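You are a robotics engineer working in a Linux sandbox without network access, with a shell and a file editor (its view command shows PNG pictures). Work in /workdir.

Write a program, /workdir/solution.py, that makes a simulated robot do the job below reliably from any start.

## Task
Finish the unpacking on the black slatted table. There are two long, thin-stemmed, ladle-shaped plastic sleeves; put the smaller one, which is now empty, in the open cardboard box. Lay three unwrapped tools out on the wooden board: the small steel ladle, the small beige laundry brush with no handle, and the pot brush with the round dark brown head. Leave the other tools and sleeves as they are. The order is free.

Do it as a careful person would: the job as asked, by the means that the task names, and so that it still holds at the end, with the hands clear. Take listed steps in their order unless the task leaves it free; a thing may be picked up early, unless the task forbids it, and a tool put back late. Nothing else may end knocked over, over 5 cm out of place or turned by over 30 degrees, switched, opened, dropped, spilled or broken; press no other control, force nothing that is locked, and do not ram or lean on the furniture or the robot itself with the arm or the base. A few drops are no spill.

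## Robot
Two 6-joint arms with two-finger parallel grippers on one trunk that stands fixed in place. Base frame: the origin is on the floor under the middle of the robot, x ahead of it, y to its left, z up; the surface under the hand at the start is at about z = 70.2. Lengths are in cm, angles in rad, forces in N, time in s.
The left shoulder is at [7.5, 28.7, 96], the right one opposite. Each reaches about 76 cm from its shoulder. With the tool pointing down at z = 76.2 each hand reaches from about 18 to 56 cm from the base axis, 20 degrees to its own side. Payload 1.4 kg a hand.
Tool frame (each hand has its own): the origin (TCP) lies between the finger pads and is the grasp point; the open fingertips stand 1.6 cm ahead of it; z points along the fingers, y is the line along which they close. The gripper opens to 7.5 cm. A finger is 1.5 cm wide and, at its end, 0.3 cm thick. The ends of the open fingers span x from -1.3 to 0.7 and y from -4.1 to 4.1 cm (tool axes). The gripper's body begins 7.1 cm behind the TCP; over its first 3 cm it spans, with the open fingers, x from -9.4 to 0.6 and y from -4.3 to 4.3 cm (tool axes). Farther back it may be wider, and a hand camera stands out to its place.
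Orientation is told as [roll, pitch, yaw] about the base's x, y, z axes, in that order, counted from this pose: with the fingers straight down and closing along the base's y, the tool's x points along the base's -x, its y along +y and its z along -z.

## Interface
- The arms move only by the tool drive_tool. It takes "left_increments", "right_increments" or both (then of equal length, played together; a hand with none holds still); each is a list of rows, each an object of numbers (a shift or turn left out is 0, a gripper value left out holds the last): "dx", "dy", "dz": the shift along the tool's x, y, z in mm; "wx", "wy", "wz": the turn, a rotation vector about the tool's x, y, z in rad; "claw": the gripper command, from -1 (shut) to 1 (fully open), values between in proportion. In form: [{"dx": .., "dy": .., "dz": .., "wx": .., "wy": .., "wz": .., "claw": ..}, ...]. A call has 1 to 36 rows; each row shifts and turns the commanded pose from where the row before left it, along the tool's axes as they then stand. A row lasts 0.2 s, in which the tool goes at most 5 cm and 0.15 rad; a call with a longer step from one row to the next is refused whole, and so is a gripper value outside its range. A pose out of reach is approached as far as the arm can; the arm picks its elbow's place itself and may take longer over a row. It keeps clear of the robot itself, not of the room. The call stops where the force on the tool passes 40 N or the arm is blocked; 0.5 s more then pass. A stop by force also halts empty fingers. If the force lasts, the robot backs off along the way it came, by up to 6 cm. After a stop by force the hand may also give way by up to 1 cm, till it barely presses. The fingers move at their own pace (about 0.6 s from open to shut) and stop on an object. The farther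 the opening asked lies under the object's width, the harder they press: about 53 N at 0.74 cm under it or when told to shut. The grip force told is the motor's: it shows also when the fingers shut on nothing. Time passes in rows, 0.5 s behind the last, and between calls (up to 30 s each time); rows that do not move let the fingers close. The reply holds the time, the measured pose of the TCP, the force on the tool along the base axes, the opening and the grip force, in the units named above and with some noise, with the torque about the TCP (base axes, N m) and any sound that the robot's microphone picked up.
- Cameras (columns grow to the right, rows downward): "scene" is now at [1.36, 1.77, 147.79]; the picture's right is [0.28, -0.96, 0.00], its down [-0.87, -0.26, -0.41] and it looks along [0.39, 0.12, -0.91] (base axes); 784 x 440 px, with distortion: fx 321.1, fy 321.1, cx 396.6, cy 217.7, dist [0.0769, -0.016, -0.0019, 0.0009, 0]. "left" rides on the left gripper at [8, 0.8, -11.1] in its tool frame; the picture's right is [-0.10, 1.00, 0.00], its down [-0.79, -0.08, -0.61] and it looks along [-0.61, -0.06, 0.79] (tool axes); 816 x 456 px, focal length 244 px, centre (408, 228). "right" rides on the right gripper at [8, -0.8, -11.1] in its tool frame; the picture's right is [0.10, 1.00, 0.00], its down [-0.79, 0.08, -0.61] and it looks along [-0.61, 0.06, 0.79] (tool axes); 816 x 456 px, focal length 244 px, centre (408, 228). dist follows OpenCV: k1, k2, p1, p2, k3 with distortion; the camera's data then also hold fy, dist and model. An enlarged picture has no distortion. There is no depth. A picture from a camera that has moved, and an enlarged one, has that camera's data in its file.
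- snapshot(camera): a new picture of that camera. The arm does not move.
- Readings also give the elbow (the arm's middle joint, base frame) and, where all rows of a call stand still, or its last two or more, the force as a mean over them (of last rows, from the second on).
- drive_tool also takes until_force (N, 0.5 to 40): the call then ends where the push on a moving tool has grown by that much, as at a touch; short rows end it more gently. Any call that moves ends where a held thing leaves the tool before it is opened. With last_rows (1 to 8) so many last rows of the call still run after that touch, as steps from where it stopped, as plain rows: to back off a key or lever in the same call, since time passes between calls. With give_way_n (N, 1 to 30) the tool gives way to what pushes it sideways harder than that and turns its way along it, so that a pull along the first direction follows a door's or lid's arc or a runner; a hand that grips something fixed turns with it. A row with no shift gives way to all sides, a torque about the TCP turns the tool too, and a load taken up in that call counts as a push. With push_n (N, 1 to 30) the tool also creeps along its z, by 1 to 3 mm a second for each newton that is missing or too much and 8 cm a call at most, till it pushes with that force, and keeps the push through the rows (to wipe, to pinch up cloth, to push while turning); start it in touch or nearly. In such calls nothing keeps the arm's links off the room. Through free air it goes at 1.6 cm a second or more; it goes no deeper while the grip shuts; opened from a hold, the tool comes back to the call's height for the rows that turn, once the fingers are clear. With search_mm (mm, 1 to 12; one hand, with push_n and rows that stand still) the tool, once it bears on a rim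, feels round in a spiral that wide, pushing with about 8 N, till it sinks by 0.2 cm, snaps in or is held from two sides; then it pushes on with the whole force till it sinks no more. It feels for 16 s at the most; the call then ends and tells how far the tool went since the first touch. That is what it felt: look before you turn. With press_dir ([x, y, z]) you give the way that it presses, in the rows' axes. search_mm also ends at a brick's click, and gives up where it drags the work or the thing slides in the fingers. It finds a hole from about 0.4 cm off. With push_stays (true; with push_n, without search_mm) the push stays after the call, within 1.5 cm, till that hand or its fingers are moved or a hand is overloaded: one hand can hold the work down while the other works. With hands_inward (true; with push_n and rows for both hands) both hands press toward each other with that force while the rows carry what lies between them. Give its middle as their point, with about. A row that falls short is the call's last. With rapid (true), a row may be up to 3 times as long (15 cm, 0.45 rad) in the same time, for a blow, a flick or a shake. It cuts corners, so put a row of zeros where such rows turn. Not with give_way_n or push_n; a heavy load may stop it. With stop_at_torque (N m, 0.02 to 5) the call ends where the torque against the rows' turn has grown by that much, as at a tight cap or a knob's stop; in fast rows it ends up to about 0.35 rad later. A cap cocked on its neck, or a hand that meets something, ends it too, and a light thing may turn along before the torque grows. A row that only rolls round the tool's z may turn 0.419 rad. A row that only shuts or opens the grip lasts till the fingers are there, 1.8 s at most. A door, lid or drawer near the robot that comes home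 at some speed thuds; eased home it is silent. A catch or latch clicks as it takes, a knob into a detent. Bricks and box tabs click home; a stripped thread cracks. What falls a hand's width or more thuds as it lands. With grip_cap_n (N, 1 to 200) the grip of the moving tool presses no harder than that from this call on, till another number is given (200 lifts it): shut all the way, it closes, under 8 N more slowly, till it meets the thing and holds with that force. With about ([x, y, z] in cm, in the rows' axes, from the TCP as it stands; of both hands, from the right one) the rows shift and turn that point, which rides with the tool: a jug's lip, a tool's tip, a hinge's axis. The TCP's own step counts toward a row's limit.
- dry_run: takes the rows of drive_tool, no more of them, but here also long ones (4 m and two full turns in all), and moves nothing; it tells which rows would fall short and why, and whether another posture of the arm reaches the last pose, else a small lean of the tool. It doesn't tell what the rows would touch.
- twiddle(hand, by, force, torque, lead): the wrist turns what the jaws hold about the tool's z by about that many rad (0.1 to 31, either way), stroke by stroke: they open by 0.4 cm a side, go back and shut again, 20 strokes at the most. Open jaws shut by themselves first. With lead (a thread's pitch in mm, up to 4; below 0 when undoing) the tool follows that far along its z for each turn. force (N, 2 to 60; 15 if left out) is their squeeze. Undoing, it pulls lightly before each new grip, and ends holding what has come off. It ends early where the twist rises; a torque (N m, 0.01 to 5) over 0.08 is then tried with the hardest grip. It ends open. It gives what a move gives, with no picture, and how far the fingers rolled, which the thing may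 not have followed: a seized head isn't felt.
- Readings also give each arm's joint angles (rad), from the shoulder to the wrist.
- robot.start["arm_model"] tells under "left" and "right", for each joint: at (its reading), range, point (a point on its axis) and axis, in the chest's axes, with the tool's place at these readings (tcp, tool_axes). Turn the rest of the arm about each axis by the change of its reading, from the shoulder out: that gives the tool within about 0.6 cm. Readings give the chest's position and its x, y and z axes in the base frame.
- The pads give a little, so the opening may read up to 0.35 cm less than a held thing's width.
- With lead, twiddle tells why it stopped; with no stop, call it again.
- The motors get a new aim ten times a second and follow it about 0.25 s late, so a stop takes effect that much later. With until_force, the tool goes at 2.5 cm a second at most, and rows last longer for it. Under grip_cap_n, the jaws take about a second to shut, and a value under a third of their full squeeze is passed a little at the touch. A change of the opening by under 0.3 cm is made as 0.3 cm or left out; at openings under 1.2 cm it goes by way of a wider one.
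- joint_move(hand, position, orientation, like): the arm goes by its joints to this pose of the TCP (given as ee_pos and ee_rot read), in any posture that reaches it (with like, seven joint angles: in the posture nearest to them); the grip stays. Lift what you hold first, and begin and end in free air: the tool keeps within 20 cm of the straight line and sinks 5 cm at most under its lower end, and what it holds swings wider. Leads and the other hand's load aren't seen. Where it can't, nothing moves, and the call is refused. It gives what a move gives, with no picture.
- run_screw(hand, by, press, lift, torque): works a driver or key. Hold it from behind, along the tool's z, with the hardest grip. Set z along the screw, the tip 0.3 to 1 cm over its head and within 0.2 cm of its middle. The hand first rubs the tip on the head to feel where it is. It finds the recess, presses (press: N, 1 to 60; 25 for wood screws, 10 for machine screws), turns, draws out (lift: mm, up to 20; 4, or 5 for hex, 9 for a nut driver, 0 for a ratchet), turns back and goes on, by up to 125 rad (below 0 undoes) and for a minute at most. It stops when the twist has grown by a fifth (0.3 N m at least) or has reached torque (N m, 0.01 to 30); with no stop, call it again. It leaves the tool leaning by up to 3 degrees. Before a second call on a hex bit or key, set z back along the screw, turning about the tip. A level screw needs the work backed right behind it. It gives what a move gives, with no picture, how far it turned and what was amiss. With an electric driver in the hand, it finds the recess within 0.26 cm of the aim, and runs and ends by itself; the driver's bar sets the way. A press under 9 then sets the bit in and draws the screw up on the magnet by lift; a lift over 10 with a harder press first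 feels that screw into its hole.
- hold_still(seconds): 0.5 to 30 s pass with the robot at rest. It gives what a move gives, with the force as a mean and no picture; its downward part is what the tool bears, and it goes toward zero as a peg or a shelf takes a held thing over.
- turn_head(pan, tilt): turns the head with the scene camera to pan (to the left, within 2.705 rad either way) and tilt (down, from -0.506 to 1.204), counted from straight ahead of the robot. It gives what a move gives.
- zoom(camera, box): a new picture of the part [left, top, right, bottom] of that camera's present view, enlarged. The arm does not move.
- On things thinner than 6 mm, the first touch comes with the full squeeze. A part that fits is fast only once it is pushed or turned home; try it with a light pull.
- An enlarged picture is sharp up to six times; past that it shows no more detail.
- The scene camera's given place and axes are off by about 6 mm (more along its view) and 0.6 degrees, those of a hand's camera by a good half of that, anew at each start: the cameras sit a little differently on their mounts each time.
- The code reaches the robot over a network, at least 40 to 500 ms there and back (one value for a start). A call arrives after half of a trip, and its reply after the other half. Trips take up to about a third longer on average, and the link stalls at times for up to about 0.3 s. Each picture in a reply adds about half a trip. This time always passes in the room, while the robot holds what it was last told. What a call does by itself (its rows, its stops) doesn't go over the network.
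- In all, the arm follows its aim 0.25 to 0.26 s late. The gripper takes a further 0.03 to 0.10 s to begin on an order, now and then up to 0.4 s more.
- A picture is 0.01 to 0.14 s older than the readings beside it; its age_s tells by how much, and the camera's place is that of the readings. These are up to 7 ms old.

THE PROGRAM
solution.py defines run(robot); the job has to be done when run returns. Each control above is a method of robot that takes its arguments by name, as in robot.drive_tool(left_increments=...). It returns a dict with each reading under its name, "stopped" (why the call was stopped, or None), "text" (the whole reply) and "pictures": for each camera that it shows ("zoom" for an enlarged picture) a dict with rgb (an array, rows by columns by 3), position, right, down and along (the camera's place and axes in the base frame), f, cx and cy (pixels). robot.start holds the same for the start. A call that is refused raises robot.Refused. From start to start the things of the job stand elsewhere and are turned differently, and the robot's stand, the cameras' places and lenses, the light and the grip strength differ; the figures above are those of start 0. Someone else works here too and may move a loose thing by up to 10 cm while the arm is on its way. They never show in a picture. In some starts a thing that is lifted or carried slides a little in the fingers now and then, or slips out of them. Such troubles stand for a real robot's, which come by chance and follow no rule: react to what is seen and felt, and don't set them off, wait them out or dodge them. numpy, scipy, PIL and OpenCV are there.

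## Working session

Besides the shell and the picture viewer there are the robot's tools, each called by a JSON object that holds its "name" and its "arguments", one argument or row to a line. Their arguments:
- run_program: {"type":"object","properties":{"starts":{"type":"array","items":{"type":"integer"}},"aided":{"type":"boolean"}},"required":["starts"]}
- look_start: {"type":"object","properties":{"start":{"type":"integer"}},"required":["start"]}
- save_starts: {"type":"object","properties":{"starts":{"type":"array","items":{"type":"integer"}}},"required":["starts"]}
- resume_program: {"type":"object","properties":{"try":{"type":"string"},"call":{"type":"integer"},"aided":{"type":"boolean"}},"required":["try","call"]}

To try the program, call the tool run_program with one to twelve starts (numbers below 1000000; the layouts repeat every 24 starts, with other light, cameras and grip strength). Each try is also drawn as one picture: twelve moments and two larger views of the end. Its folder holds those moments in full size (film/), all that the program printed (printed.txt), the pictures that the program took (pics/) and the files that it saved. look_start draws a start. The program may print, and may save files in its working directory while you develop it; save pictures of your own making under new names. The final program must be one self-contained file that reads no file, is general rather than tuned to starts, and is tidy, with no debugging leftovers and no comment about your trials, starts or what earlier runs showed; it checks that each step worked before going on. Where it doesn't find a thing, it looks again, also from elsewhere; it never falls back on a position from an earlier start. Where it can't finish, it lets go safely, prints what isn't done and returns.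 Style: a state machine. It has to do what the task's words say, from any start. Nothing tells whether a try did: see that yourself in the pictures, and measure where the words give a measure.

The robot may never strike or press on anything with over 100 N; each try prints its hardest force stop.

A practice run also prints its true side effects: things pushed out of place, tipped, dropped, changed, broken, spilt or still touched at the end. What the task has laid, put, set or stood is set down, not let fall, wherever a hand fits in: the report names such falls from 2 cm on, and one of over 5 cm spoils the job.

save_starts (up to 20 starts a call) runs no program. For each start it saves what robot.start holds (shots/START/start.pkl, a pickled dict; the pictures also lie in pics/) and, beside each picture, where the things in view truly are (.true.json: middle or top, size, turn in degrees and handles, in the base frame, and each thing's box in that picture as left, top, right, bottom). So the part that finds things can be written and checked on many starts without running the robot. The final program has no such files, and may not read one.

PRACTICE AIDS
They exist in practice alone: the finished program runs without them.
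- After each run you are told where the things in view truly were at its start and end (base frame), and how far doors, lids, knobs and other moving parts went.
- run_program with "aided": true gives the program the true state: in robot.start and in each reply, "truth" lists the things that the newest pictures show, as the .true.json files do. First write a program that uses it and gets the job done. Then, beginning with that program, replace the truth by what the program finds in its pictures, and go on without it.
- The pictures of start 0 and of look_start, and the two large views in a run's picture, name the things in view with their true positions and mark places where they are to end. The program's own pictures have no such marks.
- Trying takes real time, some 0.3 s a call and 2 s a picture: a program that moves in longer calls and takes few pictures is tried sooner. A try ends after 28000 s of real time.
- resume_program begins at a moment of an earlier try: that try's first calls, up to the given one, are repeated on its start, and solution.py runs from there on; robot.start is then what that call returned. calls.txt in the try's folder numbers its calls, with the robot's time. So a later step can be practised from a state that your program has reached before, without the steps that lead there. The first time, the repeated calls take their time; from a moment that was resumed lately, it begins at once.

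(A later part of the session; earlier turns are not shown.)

View /workdir/runs/057_start82/film.png

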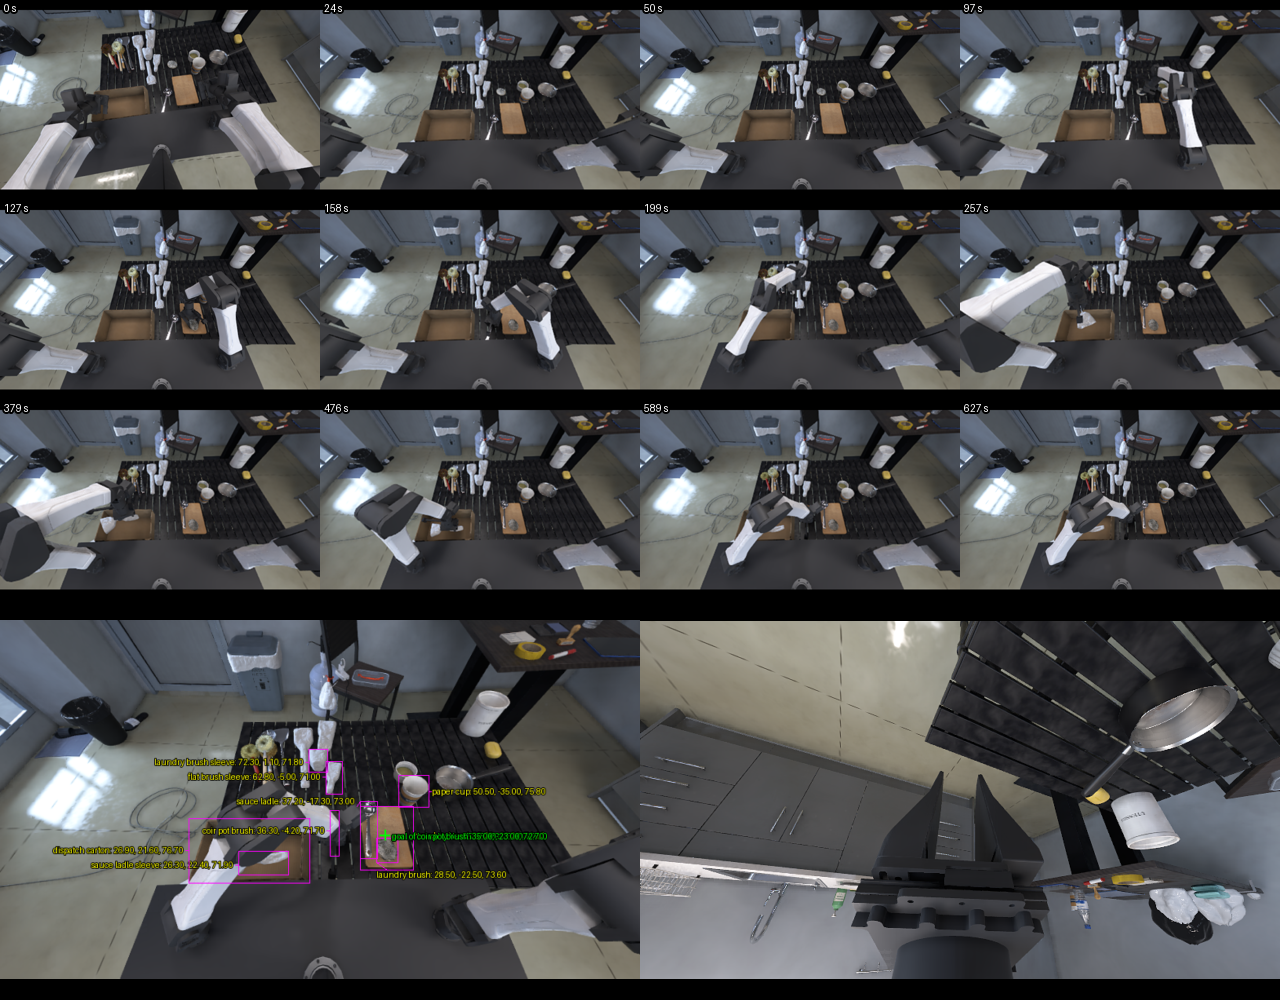

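```bash
cd /workdir; cat dev/m3.py
```

```text
# ------------------------------------------------------------------ the robot

FREE_PACE, LADEN_PACE, FINE_PACE, CREEP_PACE = 3.2, 1.5, 0.8, 0.04    # cm a row


class Interrupted(Exception):
    """A move was stopped, or a step turned out not to have worked."""


class Arm:
    """One arm: its kinematics, the offset between its readings and its real hand, and its moves.

    Joint frames (`read`, `aim`, `forward`) are in the robot's own reckoning; all others are real.
    """

    LINKS = (26.4, 25.22, 7.39)
    STRAIGHT = 0.2403                           # the elbow's reading with the arm stretched
    TCP = np.array([4.4, 0.0, 16.65])           # from the wrist, in tool axes
    LOW = np.array([-2.45, -1.45, 0.38, -1.45, -1.4, -1.97])
    HIGH = np.array([2.45, 1.95, 2.95, 1.45, 1.4, 1.97])

    def __init__(self, robot, hand):
        self.robot, self.hand = robot, hand
        self.side = 1 if hand == 'left' else -1
        self.shoulder = np.array([6.0, 30.0 * self.side, 96.0])
        self.twist = np.zeros(3)                # how the hand is really turned, in the wrist's axes
        self.shift = np.array([0, 0, -0.35])    # and how it is really shifted
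        self.mount = 0.0                        # how far sideways its camera really sits
        self.top_pace = FREE_PACE
        self.adrift = False                     # whether `aim` may differ from what the motors are told
        self.jammed = False                     # whether its last stop was by force
        self.note(robot.start)
        self.aim = self.read

    def note(self, reply):
        rotation = Rotation.from_euler('xyz', reply[self.hand + '_ee_rot']).as_matrix()
        self.read = np.array(reply[self.hand + '_ee_pos'], float), rotation @ FINGERS_DOWN
        self.opening, self.squeeze = reply[self.hand + '_opening'], reply[self.hand + '_finger_force']

    # -- kinematics

    def knuckles(self, joints):
        """The places of the shoulder, the elbow and the wrist's two joints."""
        out = level(joints[0])
        tilts = np.cumsum(joints[1:4]) - [0, self.STRAIGHT, 0]
        links = [n * (np.sin(t) * out + np.cos(t) * UP) for n, t in zip(self.LINKS, tilts)]
        return np.cumsum([self.shoulder + 2 * out] + links, axis=0)

    def forward(self, joints):
        swing, shoulder, elbow, wrist, sideways, roll = joints
        axes = (turn([0, 0, swing]) @ turn([0, shoulder + elbow + wrist, 0])
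                @ turn([-sideways, 0, 0]) @ turn([0, 0, roll]))
        return self.knuckles(joints)[-1] + axes @ self.TCP, axes

    def inverse(self, frame):
        """The joints for a frame, the elbow stretched at most, and the reach that is to spare."""
        upper, fore, last = self.LINKS
        wrist = frame[0] - frame[1] @ self.TCP - self.shoulder
        swing = np.arctan2(wrist[1], wrist[0])
        axes = turn([0, 0, -swing]) @ frame[1]
        tilt = np.arctan2(axes[0, 2], axes[2, 2]) % (2 * np.pi)
        sideways = np.arcsin(np.clip(axes[1, 2], -1, 1))
        out, up = np.hypot(*wrist[:2]) - 2 - last * np.sin(tilt), wrist[2] - last * np.cos(tilt)
        span = np.hypot(out, up)
        cosine = (span ** 2 - upper ** 2 - fore ** 2) / (2 * upper * fore)
        bend = np.arccos(np.clip(cosine, -1, np.cos(self.LOW[2] - self.STRAIGHT)))
        shoulder = np.arctan2(out, up) - np.arctan2(fore * np.sin(bend), upper + fore * np.cos(bend))
        elbow = bend + self.STRAIGHT
        roll = np.arctan2(axes[1, 0], axes[1, 1])
        return np.array([swing, shoulder, elbow, tilt - shoulder - elbow, sideways, roll]), upper + fore - span

    def nearest(self, frame):
        return np.clip(self.inverse(frame)[0], self.LOW, self.HIGH)

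    def skew(self, frame, twist):
        return turn(turn([0, 0, -self.inverse(frame)[0][5]]) @ twist)

    def real(self, frame):
        return frame[0] + self.shift, frame[1] @ self.skew(frame, self.twist)

    def reckoned(self, frame):
        return frame[0] - self.shift, frame[1] @ self.skew(frame, -self.twist)

    @property
    def frame(self):
        return self.real(self.read)

    def ease(self, frame):
        """How comfortably the hand reaches a frame: 1 with room to spare, 0 at a limit."""
        joints, spare = self.inverse(self.reckoned(frame))
        leeway = np.minimum(self.HIGH - joints, joints - self.LOW)
        leeway[2] = self.HIGH[2] - joints[2]
        return min(1.0, spare / 2.0, leeway.min() / 0.2)

    def stance(self, swing, tucked=False):
        """The joints with the hand held high over the table, or tucked in close to the shoulder."""
        return np.array([swing, -0.12, 1.84, 1.4, 0, 0] if tucked else [swing, 0, 1.7, 1.1, 0, 0])

    # -- moves

    def drive(self, rows, **options):
        for k in range(0, len(rows), 36):
            reply = self.robot.drive_tool(**{self.hand + '_increments': rows[k:k + 36]}, **options)
            self.note(reply)
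            short = 'out of reach' in reply['text']
            if short or reply['stopped']:
                self.aim = self.read
                self.adrift |= short
                self.jammed = bool(reply['stopped']) and 'left the tool' not in reply['stopped']
                if self.jammed or 'claw' not in rows[0]:
                    raise Interrupted(reply['stopped'] or 'the arm fell short')

    def follow(self, path, pace=FREE_PACE):
        """Go through a list of joint positions at about `pace` cm a row."""
        path = np.array([self.nearest(self.aim)] + list(path))
        frames = [self.forward(joints) for joints in path]
        lengths = [max(np.linalg.norm(b[0] - a[0]), 30 * np.linalg.norm(turn_between(a[1], b[1])), 20 * step)
                   for a, b, step in zip(frames, frames[1:], abs(np.diff(path, axis=0)).max(1))]
        along = np.cumsum([0] + lengths)
        count = int(along[-1] / min(pace, self.top_pace) * 1.2) + 1
        even = np.arange(1, count + 1) / count
        rows = []
        for s in along[-1] * (even - 0.2 * np.sin(2 * np.pi * even) / (2 * np.pi)):
            goal = self.forward([np.interp(s, along, column) for column in path.T])
            step = [*self.aim[1].T @ (goal[0] - self.aim[0]) * 10, *turn_between(self.aim[1], goal[1])]
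            rows.append(dict(zip(('dx', 'dy', 'dz', 'wx', 'wy', 'wz'), map(float, step))))
            self.aim = goal
        self.drive(rows)

    def line(self, start, shift, rotation=(0, 0, 0)):
        """The joints along a straight move from a joint frame, as far as the arm reaches."""
        count = int(max(np.linalg.norm(shift), 15 * np.linalg.norm(rotation))) + 1
        return [self.nearest((start[0] + np.multiply(shift, s), turn(np.multiply(rotation, s)) @ start[1]))
                for s in np.arange(1, count + 1) / count]

    def nudge(self, shift, rotation=(0, 0, 0)):
        self.follow(self.line(self.aim, shift, rotation), FINE_PACE)

    def settle(self, goal, tries=3, within=0.15):
        """Bring the hand to a nearby frame, making up for the joints' give but never bearing down hard."""
        wanted = self.reckoned(goal)[0]
        for _ in range(tries):
            position, axes = self.frame
            shift, rotation = goal[0] - position, axes @ turn_between(axes, goal[1])
            if max(np.linalg.norm(shift), 8 * np.linalg.norm(rotation)) < within:
                break
            deepest = max(0.5, wanted[2] - self.read[0][2] + 2.2)
            aim = np.clip(self.aim[0] + shift, wanted - [1.2, 1.2, deepest], wanted + [1.2, 1.2, 3])
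            if np.linalg.norm(aim - self.aim[0]) < 0.05 < np.linalg.norm(shift) - within:
                break
            self.nudge(aim - self.aim[0], rotation)

    def press_on(self, goal):
        """Come down to about this frame, till the hand lags enough to bear lightly on what is there."""
        self.settle(moved(goal, 1.2 * UP))
        height = self.frame[0][2]
        for pressed in np.arange(1, 8) * 0.6:
            self.nudge(-0.6 * UP)
            if pressed - (height - self.frame[0][2]) > 1.2 and self.frame[0][2] < goal[0][2] + 0.7:
                break

    def relax(self):
        """Stop bearing on whatever the hand has come down on."""
        lag = self.read[0] - self.aim[0]
        if lag[2] > 1:
            self.nudge(lag * (1 - 0.8 / lag[2]))

    def open(self, width):
        self.drive([{'claw': float(np.clip(width / 3.75 - 1, -1, 1))}])

    def shut(self, force):
        self.drive([{'claw': -1.0}] * 3, grip_cap_n=force)

    def pinch(self, force):
        """Close on a film by position, since a capped grip first meets thin things with its full squeeze."""
        for width in (0.19, 0.16, 0.0):
            self.drive([{'claw': width / 3.75 - 1}] * 3, grip_cap_n=200)
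            if self.squeeze >= force:
                break

    def stand(self, swing):
        """Go to a stance by the robot's own planner, which knows its body and leaves the aim exact."""
        goal = self.forward(self.stance(swing))
        orientation = Rotation.from_matrix(goal[1] @ FINGERS_DOWN).as_euler('xyz')
        self.note(self.robot.joint_move(hand=self.hand, position=goal[0].tolist(), orientation=orientation.tolist()))
        self.aim, self.adrift = goal, False

    # -- camera

    def raw_picture(self):
        picture = camera_picture(self.robot.snapshot(camera=self.hand), self.hand, sway=0.04)
        picture['cast'] = colour_cast(picture['rgb'])
        half = self.opening / 2
        body = [(x, y, z) for x in (0.6, -4) for y in (-5.5, 5.5) for z in (-6.6, -12)]
        fingers = [[(0.5, s * half, 1.7), (0.5, s * (half + 0.5), 1.7), (-1.4, s * (half - 0.2), 1.7),
                    (0.7, s * (half + 3.2), -6.2), (0.7, s * (half - 0.2), -7), (-6, s * (half - 0.2), -6)]
                   for s in (1, -1)]
        for piece in [body] + fingers:
            fill_hull(picture['clear'], project(picture, self.read[0] + np.array(piece) @ self.read[1].T), 0)
        return picture

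    def corrected(self, picture, read):
        position, axes = self.real(read)
        return reposed(picture, read[0], axes @ read[1].T, position - read[0] + self.mount * axes[:, 1])

    def picture(self):
        return self.corrected(self.raw_picture(), self.read)

    def blot_out(self, picture):
        """Mark where this arm stands in the way in a picture from the head."""
        position, axes = self.frame
        hand = position + np.array([(-4, 0, -9), (-0.5, 0, 0), CAMERA]) @ axes.T
        points = np.vstack([self.knuckles(self.nearest(self.read)), hand])
        cube = np.array(list(product((-1, 1), repeat=3)))
        for a, b, half in ((0, 1, 4.5), (1, 2, 4.5), (2, 3, 4.2), (3, 4, 4.5), (4, 5, 3.2), (4, 6, 1.5)):
            fill_hull(picture['clear'], project(picture, np.vstack(points[[a, b], None] + half * cube)), 0)


def camera_picture(reply, key, sway=0.005):
    """A picture with its camera's data; `sway` is the angle by which its aim may still be off."""
    picture = dict(reply['pictures'][key], sway=sway)
    picture.update({k: np.array(picture[k], float) for k in ('position', 'right', 'down', 'along')})
    picture['clear'] = np.full(picture['rgb'].shape[:2], 255, np.uint8)
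    picture['grain'] = speckle(picture['rgb'])
    return picture


class Head:
    """The scene camera and the offset of its mount."""

    TILT = 1.0

    def __init__(self, robot):
        self.robot = robot
        self.offset = np.zeros(6)    # shift and turn, along the picture's right, down and view
        self.pan, self.wide = 0.0, None

    def face(self, pan):
        self.pan = float(pan)
        self.robot.turn_head(pan=self.pan, tilt=self.TILT)

    def raw_overview(self):
        self.wide = camera_picture(self.robot.snapshot(camera='scene'), 'scene')
        self.wide['cast'] = colour_cast(self.wide['rgb'])
        return self.wide

    def raw_close_up(self, point):
        size = np.array(self.wide['rgb'].shape[1::-1])
        box = size * 0.88 * self.wide['f'] / size[0]
        corner = np.clip(project(self.wide, point) - box / 2, 0, size - box)
        reply = self.robot.zoom(camera='scene', box=[int(n) for n in (*corner, *corner + box)])
        return {**camera_picture(reply, 'zoom'), 'cast': self.wide['cast']}

    def corrected(self, picture):
        axes = np.column_stack([self.wide[k] for k in ('right', 'down', 'along')])
        return reposed(picture, picture['position'], turn(axes @ self.offset[3:]), axes @ self.offset[:3])

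    def close_up(self, point):
        return self.corrected(self.raw_close_up(point))

    def pictures(self):
        """The whole view, and the reachable part of it enlarged."""
        overview = self.corrected(self.raw_overview())
        tiles = [turn([0, 0, self.pan]) @ [x, y, TABLE] for x in (70, 36) for y in (23, -19)]
        return [overview] + [self.close_up(point) for point in tiles]


def calibrate(head, arms, poses, shots):
    """Find the offsets of the head camera and the hands that make all their pictures agree.

    `poses` holds the board and the box; each shot is (owner, name, raw picture, arm reading, pose
    as first seen in it). Returns the poses that go with the offsets.
    """
    spread = np.r_[0.35, 0.35, 0.7, [0.007] * 3, np.tile([0.3, 0.3, 0.3, 0.05, 0.05, 0.05], 2), [30.0] * 6]
    start = np.r_[np.zeros(6), np.tile([0, 0, -0.35, 0, 0, 0], 2), np.ravel([p[:3] for p in poses.values()])]

    def adopt(values):
        head.offset = values[:6]
        for arm, own in zip(arms, values[6:18].reshape(2, 6)):
            arm.shift, arm.twist = own[:3], own[3:]
        pictures = [head.corrected(picture) if owner is head else owner.corrected(picture, read)
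                    for owner, _, picture, read, _ in shots]
        return pictures, {name: Pose(*place) for name, place in zip(poses, values[18:].reshape(2, 3))}

    def misfits(values, edges):
        pictures, places = adopt(values)
        off = [edge_misfits(picture, places[shot[1]], own, search) for picture, shot, own in zip(pictures, shots, edges)]
        return np.concatenate(off + [(values - start) / spread])

    values = start
    for search in (18, 10, 5, 3):
        pictures, places = adopt(values)
        edges = [outline_edges(picture, MODELS[name].parts, first if values is start else places[name], search)
                 for picture, (_, name, _, _, first) in zip(pictures, shots)]
        values = least_squares(misfits, values, args=(edges,), x_scale=np.minimum(spread, 0.3)).x
    return adopt(values)[1]
```

```bash
cd /workdir; cat dev/m4.py
```

```text
# ------------------------------------------------------------------ what is where

class World:
    """The poses of the known things, and a map of everything else on the table."""

    ROBOT = np.array(row_of_posts((PLATE[0] - 1, -41), (PLATE[0] - 1, 41), 1, PLATE[2] + 0.5)
                     + [(0, y, 15, PLATE[2] + 0.5) for y in (-27, -14, 0, 14, 27)]
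                     + [(6, y, 6.5, 125) for y in (-30, 30)] + [(0, 0, 6, 160)], float)

    def __init__(self):
        self.poses = {}
        self.laid = set()    # the things that the robot has laid down flat
        self.fallen = set()  # the tools that have slipped from the hand and are yet to be laid down
        self.clutter = np.zeros((0, 4))
        self.not_sleeve = None    # once the sleeve may be crumpled: the clutter as it was before
        self.boxed = False        # whether the hand has seen the sleeve lying in the box
        self.balked = []          # the places to which a thing would not go down
        self.table = self.bare = None

    def support(self, pose):
        """The height of what lies under a place: the board, the box's floor or the table."""
        for name, size, height in (('board', BOARD, BOARD_TOP), ('box', BOX, BOX_FLOOR)):
            if name in self.poses and (abs(self.poses[name].inward(pose.at)[:2]) < size[:2]).all():
                return height
        return TABLE

    def odd_ways(self, name):
        """How a thing may be resting other than flat."""
        if name == 'laundry brush' and name in self.fallen:
            return [ON_EDGE]
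        return [PROPPED] if name == 'pot brush' and name not in self.laid else []

    def restings(self, eye, name, pose):
        """The ways a thing could lie that would be seen where this pose is."""
        if name not in GRIPS:
            return [pose]
        ways = []
        for way in [dict(z=self.support(pose))] + self.odd_ways(name):
            x, y = flatten(eye, pose.at + 1.5 * UP, way['z'] + 1.5)
            ways.append(Pose(x, y, pose.yaw, **way))
        return ways

    def best_of(self, pictures, name, guesses):
        eye = pictures[0]['position']
        fits = [refine(pictures, name, way) for guess in guesses for way in self.restings(eye, name, guess)]
        return max(((score - 0.05 * bool(pose.roll), pose) for score, pose in fits), key=lambda fit: fit[0])

    def find(self, pictures, name, around=None, reach=14.0, lenience=0.0):
        """Look where the thing was last, then all round; note and return its pose, or None."""
        if name == 'sleeve' and (self.boxed or shows_in_box(pictures, self.poses['box'])):
            self.poses[name] = self.poses['box']._replace(z=BOX_FLOOR)
            return self.poses[name]
        sure = MODELS[name].sure - lenience
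        if name == 'sleeve' and self.not_sleeve is not None:
            pictures, sure = [blotted(picture, self.not_sleeve, 0.7) for picture in pictures], 0.38
        last = self.poses.get(name)
        score, pose = self.best_of(pictures, name, [last]) if last else (0, None)
        if score < sure + (0.18 if name in self.fallen else 0.08):
            guess = around or last
            guesses = {guess, *(guess._replace(**way) for way in self.odd_ways(name))}
            others = [other for guess in guesses for other in hunt(pictures, name, guess, reach)]
            score, pose = max((score, pose), self.best_of(pictures, name, others), key=lambda fit: fit[0])
        if score < sure:
            return None
        self.poses[name] = pose
        return pose

    def expect_crumpled_sleeve(self):
        if self.not_sleeve is None:
            self.not_sleeve = self.clutter[:, [0, 1, 3]] + 0.8 * UP

    def has_moved(self, pictures, name):
        """Whether a thing, though partly hidden, fits clearly better elsewhere; if so, note where."""
        old = self.poses[name]
        stays, _ = map_around(pictures, name, old, 4, 0.15).match(name, old, [old.yaw], 0.9, blur=1.5)[0]
        score, new = self.best_of(pictures, name, hunt(pictures, name, old, 12)[:2])
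        if score < max(stays + 0.1, 0.35) or new.distance(old) < 1.5:
            return False
        self.poses[name] = new = new._replace(yaw=old.yaw + wrap(new.yaw - old.yaw, np.pi))
        for rider, pose in self.poses.items():
            if pose.z == (BOARD_TOP if name == 'board' else BOX_FLOOR):
                x, y, _ = new.outward(old.inward(pose.at))
                self.poses[rider] = pose._replace(x=x, y=y, yaw=pose.yaw + new.yaw - old.yaw)
        return True

    def map_table(self, pictures, middle):
        """Tell the bare black table from whatever else shows besides the known things."""
        view = self.table = Map(pictures, middle.at[:2] - 60, middle.at[:2] + 60, TABLE + 0.8, 0.4)
        value = view.rgb.max(-1)
        bright = value > max(60, 2.3 * np.percentile(value[view.seen > 0], 20))
        busy = cv2.morphologyEx(np.uint8(bright & ~view.sheen(bright)), cv2.MORPH_OPEN, np.ones((3, 3)))
        known, top, hidden = np.zeros_like(busy), np.zeros_like(busy), np.uint8(view.seen == 0)
        _, patches, sizes, _ = cv2.connectedComponentsWithStats(1 - (busy | hidden), connectivity=4)
        wide = (patches > 0) & (sizes[patches, cv2.CC_STAT_AREA] * view.cell ** 2 > 60)
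        fill_hull(top, np.argwhere(wide)[:, ::-1], 1)    # what is bright outside it is the floor
        for name, pose in self.poses.items():
            for _, points in MODELS[name].parts:
                fill_hull(hidden if name in ('box', 'cup') else known, view.cells(pose.outward(points)), 1)
        busy[cv2.dilate(known | hidden, np.ones((5, 5))) > 0] = 0
        rows, columns = np.nonzero((busy & top)[::2, ::2])
        places = view.low + np.column_stack([columns, rows]) * 2 * view.cell
        self.clutter = np.column_stack([places, np.tile([0.4, TABLE], (len(places), 1))])
        self.bare = cv2.distanceTransform(1 - (busy | hidden), cv2.DIST_L2, 5) * view.cell

    def obstacles(self, without, clutter_height):
        known = [posts_of(name, pose) for name, pose in self.poses.items() if name != without]
        return np.vstack([self.ROBOT, self.clutter + [0, 0, 0, clutter_height]] + known)

    def elbow_room(self, name, places):
        """For rows of x, y, yaw: how much bare table would be left all round the thing lying there."""
        posts = np.array(MODELS[name].posts)
        discs = spread_out(posts, places)
        cells = (discs - self.table.low) / self.table.cell
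        bare = self.bare.copy()
        for other, pose in self.poses.items():
            if other != name:
                cover = np.ones(bare.shape, np.uint8)
                for x, y, radius, _ in posts_of(other, pose):
                    centre = np.round(((x, y) - self.table.low) / self.table.cell).astype(int)
                    cv2.circle(cover, tuple(centre.tolist()), round(radius / self.table.cell), 0, -1)
                bare = np.minimum(bare, cv2.distanceTransform(cover, cv2.DIST_L2, 5) * self.table.cell)
        return (map_coordinates(bare, [cells[..., 1], cells[..., 0]], order=1) - posts[:, 2]).min(-1)

    def in_place(self, name):
        pose = self.poses.get(name)
        if pose is None or name in self.fallen:
            return False
        if name == 'sleeve':
            return pose.z == BOX_FLOOR
        earlier = [other for other in TOOLS[:TOOLS.index(name)] if self.in_place(other)]
        return (inset(name, pose, self.poses['board'], BOARD) > -1.2
                and all(gap(posts_of(name, pose), posts_of(o, self.poses[o])) > -1.0 for o in earlier))


def spread_out(posts, places):
    """The middles of a thing's posts for each row of x, y, yaw."""
    turned = (posts[:, 0] + 1j * posts[:, 1]) * np.exp(1j * places[..., 2:3])
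    return np.stack([places[..., :1] + turned.real, places[..., 1:2] + turned.imag], -1)


# ------------------------------------------------------------------ planning

# A hold: the arm, where along the thing it grips, its heading from the thing's axis, and its lean.
Hold = namedtuple('Hold', 'arm place heading lean')
Plan = namedtuple('Plan', 'merit name hold target drag', defaults=(None,))
LEANS = np.radians([-20, -10, 0, 10, 20, 28, 35, 41, 46, 50, 54])
FEASIBLE = 0.1

# Ways to draw the flat brush over the table: the pads press on its top, or, where the hand has to
# lean too far for them to bear, the fingers hook over its far rim, `beyond` its middle.
Drag = namedtuple('Drag', 'beyond height opening leans flaw')
DRAGS = (Drag(0.0, 4.1, 3.2, np.radians([20, 28, 35]), 0.0),
         Drag(3.4, 3.0, 5.2, np.radians([41, 46, 50, 54]), 0.1),
         Drag(2.6, 3.5, 5.4, np.radians([54, 58]), 0.4))
STROKE_OPENING = 1.4


def hold_frame(name, pose, hold, drag=None):
    heading = pose.yaw + hold.heading
    ahead = (drag.beyond - 1.2 * np.sin(hold.lean)) if drag else -GRIPS[name].lead * np.sin(hold.lean)
    position = pose.outward([hold.place, 0, (drag or GRIPS[name]).height]) + ahead * level(heading)
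    return position, tool_axes(heading, hold.lean)


def squared(hold):
    """The hold once the closing fingers have turned the thing square to them."""
    return hold._replace(heading=hold.heading - wrap(hold.heading, np.pi))


def drag_frames(name, pose, spot, hold, drag):
    """The hand along a drag; it rights itself as it comes nearer."""
    leans = np.linspace(hold.lean, min(hold.lean, DRAGS[0].leans[-1]), 6)
    for place, lean in zip(np.linspace(pose, spot, 6), leans):
        yield hold_frame(name, Pose(*place), hold._replace(lean=lean), drag)


def hand_pucks(frame, opening):
    """The hand as upright cylinders: rows of x, y, radius, bottom, and the clearance wanted."""
    half = opening / 2
    pair = [(0.3, half + 0.1, 1.2, 0.45, 1), (-0.9, half + 0.1, 1.2, 0.45, 1),
            (-0.5, half + 0.3, -2, 1, 1.5), (-2.2, half + 0.3, -2, 1, 1.5),
            (-1, half + 1, -5.5, 1.7, 2), (-4.5, half + 1, -5.5, 1.7, 2),
            (-1.6, 3.2, -9, 2.3, 2.5), (-7.2, 3.2, -9, 2.3, 2.5)]
    single = [(-4.4, 0, -14, 4, 3), (-4.4, 0, -21, 4.5, 3), (-9, 0, -19, 3.5, 3),
              (3.5, 0, -11.1, 1, 3), (*CAMERA, 1.8, 3)]
    balls = np.array([(x, s * y, z, r, want) for x, y, z, r, want in pair for s in (1, -1)] + single)
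    centres = frame[0] + balls[:, :3] @ frame[1].T
    bottoms = centres[:, 2] - balls[:, 3]
    bottoms[:4] += 0.8    # the fingertips are meant to come close to what a thing lies on
    return np.column_stack([centres[:, :2], balls[:, 3], bottoms, balls[:, 4]])


def load_pucks(name, pose):
    posts = np.array(MODELS[name].posts, float)
    bottoms = pose.outward(posts[:, :3] * [1, 1, 0])
    return np.column_stack([bottoms[:, :2], posts[:, 2], bottoms[:, 2] - GRIPS[name].droop,
                            np.full(len(posts), 3)])


def room(pucks, posts):
    """The least clearance, as a share of what is wanted; heights are known twice as well as places."""
    near = posts[np.hypot(*(posts[:, :2] - pucks[0, :2]).T) < 26 + posts[:, 2]]
    beside = cdist(pucks[:, :2], near[:, :2]) - pucks[:, 2:3] - near[:, 2]
    clearance = np.maximum(beside, 2 * (pucks[:, 3:4] - near[:, 3])).min(1, initial=99)
    return (np.minimum(clearance, 2 * (pucks[:, 3] - TABLE)) / pucks[:, 4]).min()


class Planner:
    """Chooses how to move one thing in the world as it now stands; `daring` gives up some margin."""

    def __init__(self, world, arms, name, daring=0.0):
        self.world, self.arms, self.name, self.daring = world, arms, name, daring
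        self.grip = GRIPS[name]
        self.posts = world.obstacles(without=name, clutter_height=2.2)
        places = self.places_in_box() if name == 'sleeve' else self.places_on_board()
        self.targets = [place for place in places if not any(map(place[1].is_like, world.balked))]

    def comfort(self, arm, frame, opening):
        ease = arm.ease(frame) + self.daring
        return min(ease, room(hand_pucks(frame, opening), self.posts) + 2 * self.daring) if ease > 0 else ease

    def holds(self, pose):
        """The feasible ways to take the thing, as (comfort, flaw, hold), best first."""
        found, own = [], posts_of(self.name, pose)
        for arm, place, skew, flip, lean in product(self.arms, self.grip.places, self.grip.skews, (0, np.pi), LEANS):
            hold = Hold(arm, place, skew + flip, lean)
            frame = hold_frame(self.name, pose, hold)
            comfort = self.comfort(arm, frame, self.grip.opening)
            if comfort > FEASIBLE and room(hand_pucks(frame, 0)[-2:], own) > FEASIBLE:
                rank = self.grip.places.index(place)
                flaw = rank * (0.1 + 0.3 * rank * pose.pitch) + 1.5 * abs(skew) + 0.25 * abs(lean - 0.15)
                found.append((comfort, flaw, hold))
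        return sorted(found, key=lambda option: option[1] - option[0])

    def pair_up(self, pose, holds, targets):
        """The best plan from some holds and some (worth, target), or None."""
        best = None
        for (comfort, flaw, hold), (worth, target) in product(holds, targets):
            if best and comfort - flaw + worth <= best.merit:
                continue
            frame = ride(hold_frame(self.name, pose, squared(hold)), pose, target)
            least = min(comfort, self.comfort(hold.arm, frame, self.grip.release - 0.5))
            if least > FEASIBLE and (not best or least - flaw + worth > best.merit):
                best = Plan(least - flaw + worth, self.name, hold, target)
        return best

    def places_in_box(self):
        """Places for the sleeve; tilting it lets the hand lean clear of the walls."""
        box, found = self.world.poses['box'], []
        tilts = [(pitch, 0) for pitch in (0, -0.2, 0.2, -0.4, 0.4)] + [(0, roll) for roll in (-0.5, 0.5, -0.6, 0.6)]
        for x, y, skew, flip in product((0, -1.5, 1.5, -2.8, 2.8), (0, -2, 2, -3.5, 3.5), (0, -0.25, 0.25), (0, np.pi)):
            target = Pose(*box.outward([x, y, 0])[:2], box.yaw + skew + flip, BOX_FLOOR)
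            spare = inset(self.name, target, box, BOX)
            if spare > 1.2:
                found += [(0.1 * (min(spare, 3.5) - 3.5) - 0.3 * abs(pitch) - (0.3 if self.daring else 1.5) * abs(roll),
                           target._replace(pitch=pitch, roll=roll)) for pitch, roll in tilts]
        return sorted(found, key=lambda option: -option[0])

    def places_on_board(self):
        """Places for this tool that leave the most room for all three, by many random climbs at once."""
        board, poses = self.world.poses['board'], self.world.poses
        rng, count = np.random.default_rng(0), 160
        places, strides, away = {}, {}, np.arctan2(board.y, board.x) - board.yaw
        for name in TOOLS:
            yaw = poses[name].yaw - board.yaw if name in poses else away
            if name != self.name and self.world.in_place(name):
                places[name], strides[name] = np.tile([*board.inward(poses[name].at)[:2], yaw], (count, 1)), 0
            elif name == 'laundry brush':
                places[name], strides[name] = rng.uniform(-1, 1, (count, 3)) * [8, 4, np.pi], [1, 1, 0]
            else:
                along = [0, 0, np.round(wrap(away if name == 'pot brush' else yaw) / np.pi) * np.pi]
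                places[name], strides[name] = rng.uniform(-1, 1, (count, 3)) * [2, 5, 0.3] + along, [1, 1, 0.08]
        posts = {name: np.array(MODELS[name].posts) for name in TOOLS}
        shoulders = board.inward([arm.shoulder for arm in self.arms])[:, :2]

        def reach_to_spare(name, places):
            """Roughly: by how much the wrist stays within reach with the hand leaning far."""
            sides = (-1,) if name == 'pot brush' else (-1, 1)
            wrists = spread_out(np.array([(GRIPS[name].places[0] + 13.5 * side, 0) for side in sides]), places)
            return 55.5 - np.linalg.norm(wrists[:, :, None] - shoulders, axis=-1).min((1, 2))

        def slack(places):
            discs = {name: spread_out(posts[name], places[name]) for name in TOOLS}
            gaps = [((BOARD[:2] - abs(discs[name])).min(-1) - posts[name][:, 2]).min(-1) + 0.3 for name in TOOLS]
            gaps += [reach_to_spare(name, places[name]) for name in TOOLS if strides[name]]
            for a, b in zip(TOOLS, TOOLS[1:] + TOOLS[:1]):
                apart = np.linalg.norm(discs[a][:, :, None] - discs[b][:, None], axis=-1)
                gaps.append((apart - posts[a][:, 2:3] - posts[b][:, 2]).min((1, 2)))
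            return -np.log(np.exp(-3 * np.array(gaps)).sum(0)) / 3

        value = slack(places)
        for stride in np.geomspace(1.5, 0.08, 250):
            tried = {name: places[name] + stride * rng.normal(size=(count, 3)) * strides[name] for name in TOOLS}
            new = slack(tried)
            for name in TOOLS:
                places[name][new > value] = tried[name][new > value]
            value = np.maximum(value, new)
        return [(0.7 * (value[k] - value.max()),
                 Pose(*board.outward([*places[self.name][k, :2], 0])[:2],
                      board.yaw + places[self.name][k, 2], BOARD_TOP))
                for k in np.argsort(-value)[:80] if value[k] > value.max() - 1.2]

    def direct(self, pose):
        return self.pair_up(pose, self.holds(pose)[:24], self.targets)

    def bare_spots(self, yaws, cost):
        """Poses on bare table, cheapest first; cost takes rows of x, y, yaw."""
        places = np.array(list(product(range(10, 75, 2), range(-75, 76, 2), yaws)), float)
        spare = self.world.elbow_room(self.name, places)
        places, spare = places[spare > 1.5], spare[spare > 1.5]
        costs = cost(places) - 0.2 * np.minimum(spare, 4)
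        return [(-costs[k], Pose(*places[k])) for k in np.argsort(costs)]

    def first_that_helps(self, plans):
        """Of plans that end on the table, an early one from which the thing can go straight to its place."""
        pairs = ((plan, self.direct(plan.target)) for plan in islice(filter(None, plans), 40))
        helpful = islice((pair for pair in pairs if pair[1]), 6)
        return max(helpful, key=lambda pair: pair[0].merit + pair[1].merit, default=(None,))[0]

    def relay(self, pose, holds):
        """Put the thing down where it can be taken anew, by the other hand if need be."""
        home = self.world.poses['box' if self.name == 'sleeve' else 'board']
        spots = self.bare_spots(np.arange(0, 2 * np.pi, np.pi / 12),
                                lambda p: 0.01 * np.hypot(p[:, 0] - home.x, p[:, 1] - home.y)
                                + 0.3 * abs(wrap(p[:, 2] - home.yaw, np.pi)))
        plans = (self.pair_up(pose, holds[:6], [spot]) for spot in spots[:1500] if spot[1].distance(pose) > 3)
        return self.first_that_helps(plan for plan in plans if plan and plan.merit - spots[0][0] > -0.3)

    def drag_to(self, pose, spot):
        path = np.linspace(pose[:3], spot[:3], 6)
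        spare = self.world.elbow_room(self.name, path)
        if spare[1:].min() < min(1.0, spare[0]):
            return None
        best, midway = None, Pose(*path[2])
        for arm, slant, drag in product(self.arms, (0, -0.35, 0.35), DRAGS):
            heading = np.arctan2(*(midway.at - arm.shoulder)[1::-1]) + slant
            straight_back = spot.yaw == pose.yaw and (pose.at - spot.at) @ level(heading) > 0.85 * pose.distance(spot)
            if drag.beyond and not straight_back:
                continue
            for hold in (Hold(arm, 0, heading - midway.yaw, lean) for lean in drag.leans):
                frames = drag_frames(self.name, pose, spot, hold, drag)
                comforts = list(takewhile(lambda comfort: comfort > 0.3,
                                          (self.comfort(arm, frame, drag.opening) for frame in frames)))
                if len(comforts) == len(path):
                    merit = min(comforts) - 0.2 * (abs(slant) + hold.lean) - drag.flaw
                    if not best or merit > best.merit:
                        best = Plan(merit, self.name, hold, spot, drag)
        return best

    def drag(self, pose):
        """Draw the flat brush under the fingertips to where they can get round it."""
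        spots = self.bare_spots(pose.yaw + np.array([0, -0.35, 0.35, -0.7, 0.7]),
                                lambda p: 0.04 * np.hypot(p[:, 0] - pose.x, p[:, 1] - pose.y)
                                + 0.3 * abs(p[:, 2] - pose.yaw))
        handy = (spot for _, spot in spots[:1500] if spot.distance(pose) > 3 and any(
            arm.ease(moved(hold_frame(self.name, spot, Hold(arm, 0, flip, lean)), 2 * level(spot.yaw + flip))) == 1
            for arm, flip, lean in product(self.arms, (0, np.pi), LEANS[2:7:2])))
        return self.first_that_helps(self.drag_to(pose, spot) for spot in handy)

    def stroke(self, pose):
        """For a brush on its edge: (merit, arm, start, end) of a stroke that tips it toward bare table."""
        middle, options = pose.outward([0, 0, 1.2]), []
        for way in (level(pose.yaw + np.pi / 2), level(pose.yaw - np.pi / 2)):
            spare = self.world.elbow_room(self.name, np.array([[*(middle + 4.4 * way)[:2], pose.yaw]]))[0]
            for arm, slant, lean in product(self.arms, (0, -0.35, 0.35, -0.7, 0.7), LEANS[2:]):
                outward = middle - arm.shoulder
                axes = tool_axes(np.arctan2(outward[1], outward[0]) + slant, lean)
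                start, end = ((middle + along * way + up * UP, axes) for along, up in ((-3.5, 4.6), (1.8, 3.0)))
                comfort = min(self.comfort(arm, frame, STROKE_OPENING) for frame in (start, end))
                if comfort > FEASIBLE:
                    merit = comfort + 0.2 * (min(spare, 2) - lean - abs(slant)) - 0.005 * way @ outward
                    options.append((merit, arm, start, end))
        return max(options, key=lambda option: option[0], default=None)

    def plan(self):
        pose = self.world.poses[self.name]
        holds = self.holds(pose)
        direct = self.pair_up(pose, holds[:24], self.targets)
        if self.name == 'laundry brush' and pose.z == TABLE and not (direct and direct.merit > 0.25):
            return self.drag(pose) or direct or self.relay(pose, holds)
        return direct or self.relay(pose, holds)


def out_from_under_plate(pucks):
    """The shortest level shift that takes the pucks clear of the plate that carries the arms."""
    depths = np.add(PLATE[:2], 3) + pucks[:, 2:3] - abs(pucks[:, :2])
    ahead, aside = depths[(depths > 0).all(1)].max(0, initial=0)
    return np.array([ahead, 0, 0] if ahead <= aside else [0, aside * np.sign(pucks[0, 1]), 0])


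def route(world, arm, goal, load=None):
    """Joints up, across and down to a frame, as low as clears everything; load is (name, pose, frame)."""
    posts = world.obstacles(without=load and load[0], clutter_height=6)
    goal, best = arm.reckoned(goal), None

    def carried(frame):
        name, pose, taken = load
        pucks = load_pucks(name, pose)
        pucks[:, [0, 1, 3]] = frame[0] + (pucks[:, [0, 1, 3]] - taken[0]) @ taken[1] @ frame[1].T
        return pucks

    def clearance(joints):
        frame = arm.real(arm.forward(joints))
        pucks = np.vstack([hand_pucks(frame, arm.opening) - [0, 0, 0, 1, 0]] + ([carried(frame)] if load else []))
        pucks[:, 4] = 4.5
        return room(pucks, posts)

    start, lead = arm.aim, []
    if load and start[0][2] < PLATE[2] and (way_out := out_from_under_plate(carried(arm.real(start)))).any():
        lifted = moved(start, UP * max(0, TABLE + 7 - start[0][2]))
        lead = arm.line(start, lifted[0] - start[0]) + arm.line(lifted, way_out)
        start = moved(lifted, way_out)
    for height in range(78, 101, 2):
        rise = arm.line(start, UP * max(0, height - start[0][2]))
        fall = arm.line(goal, UP * max(0, height - goal[0][2]))[::-1] + [arm.nearest(goal)]
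        across = list(np.linspace(rise[-1], fall[0], 25))
        least = min(map(clearance, across))
        if not best or least > best[0]:
            best = least, lead + rise + across + fall
        if least >= 1:
            break
    return best[1]
```

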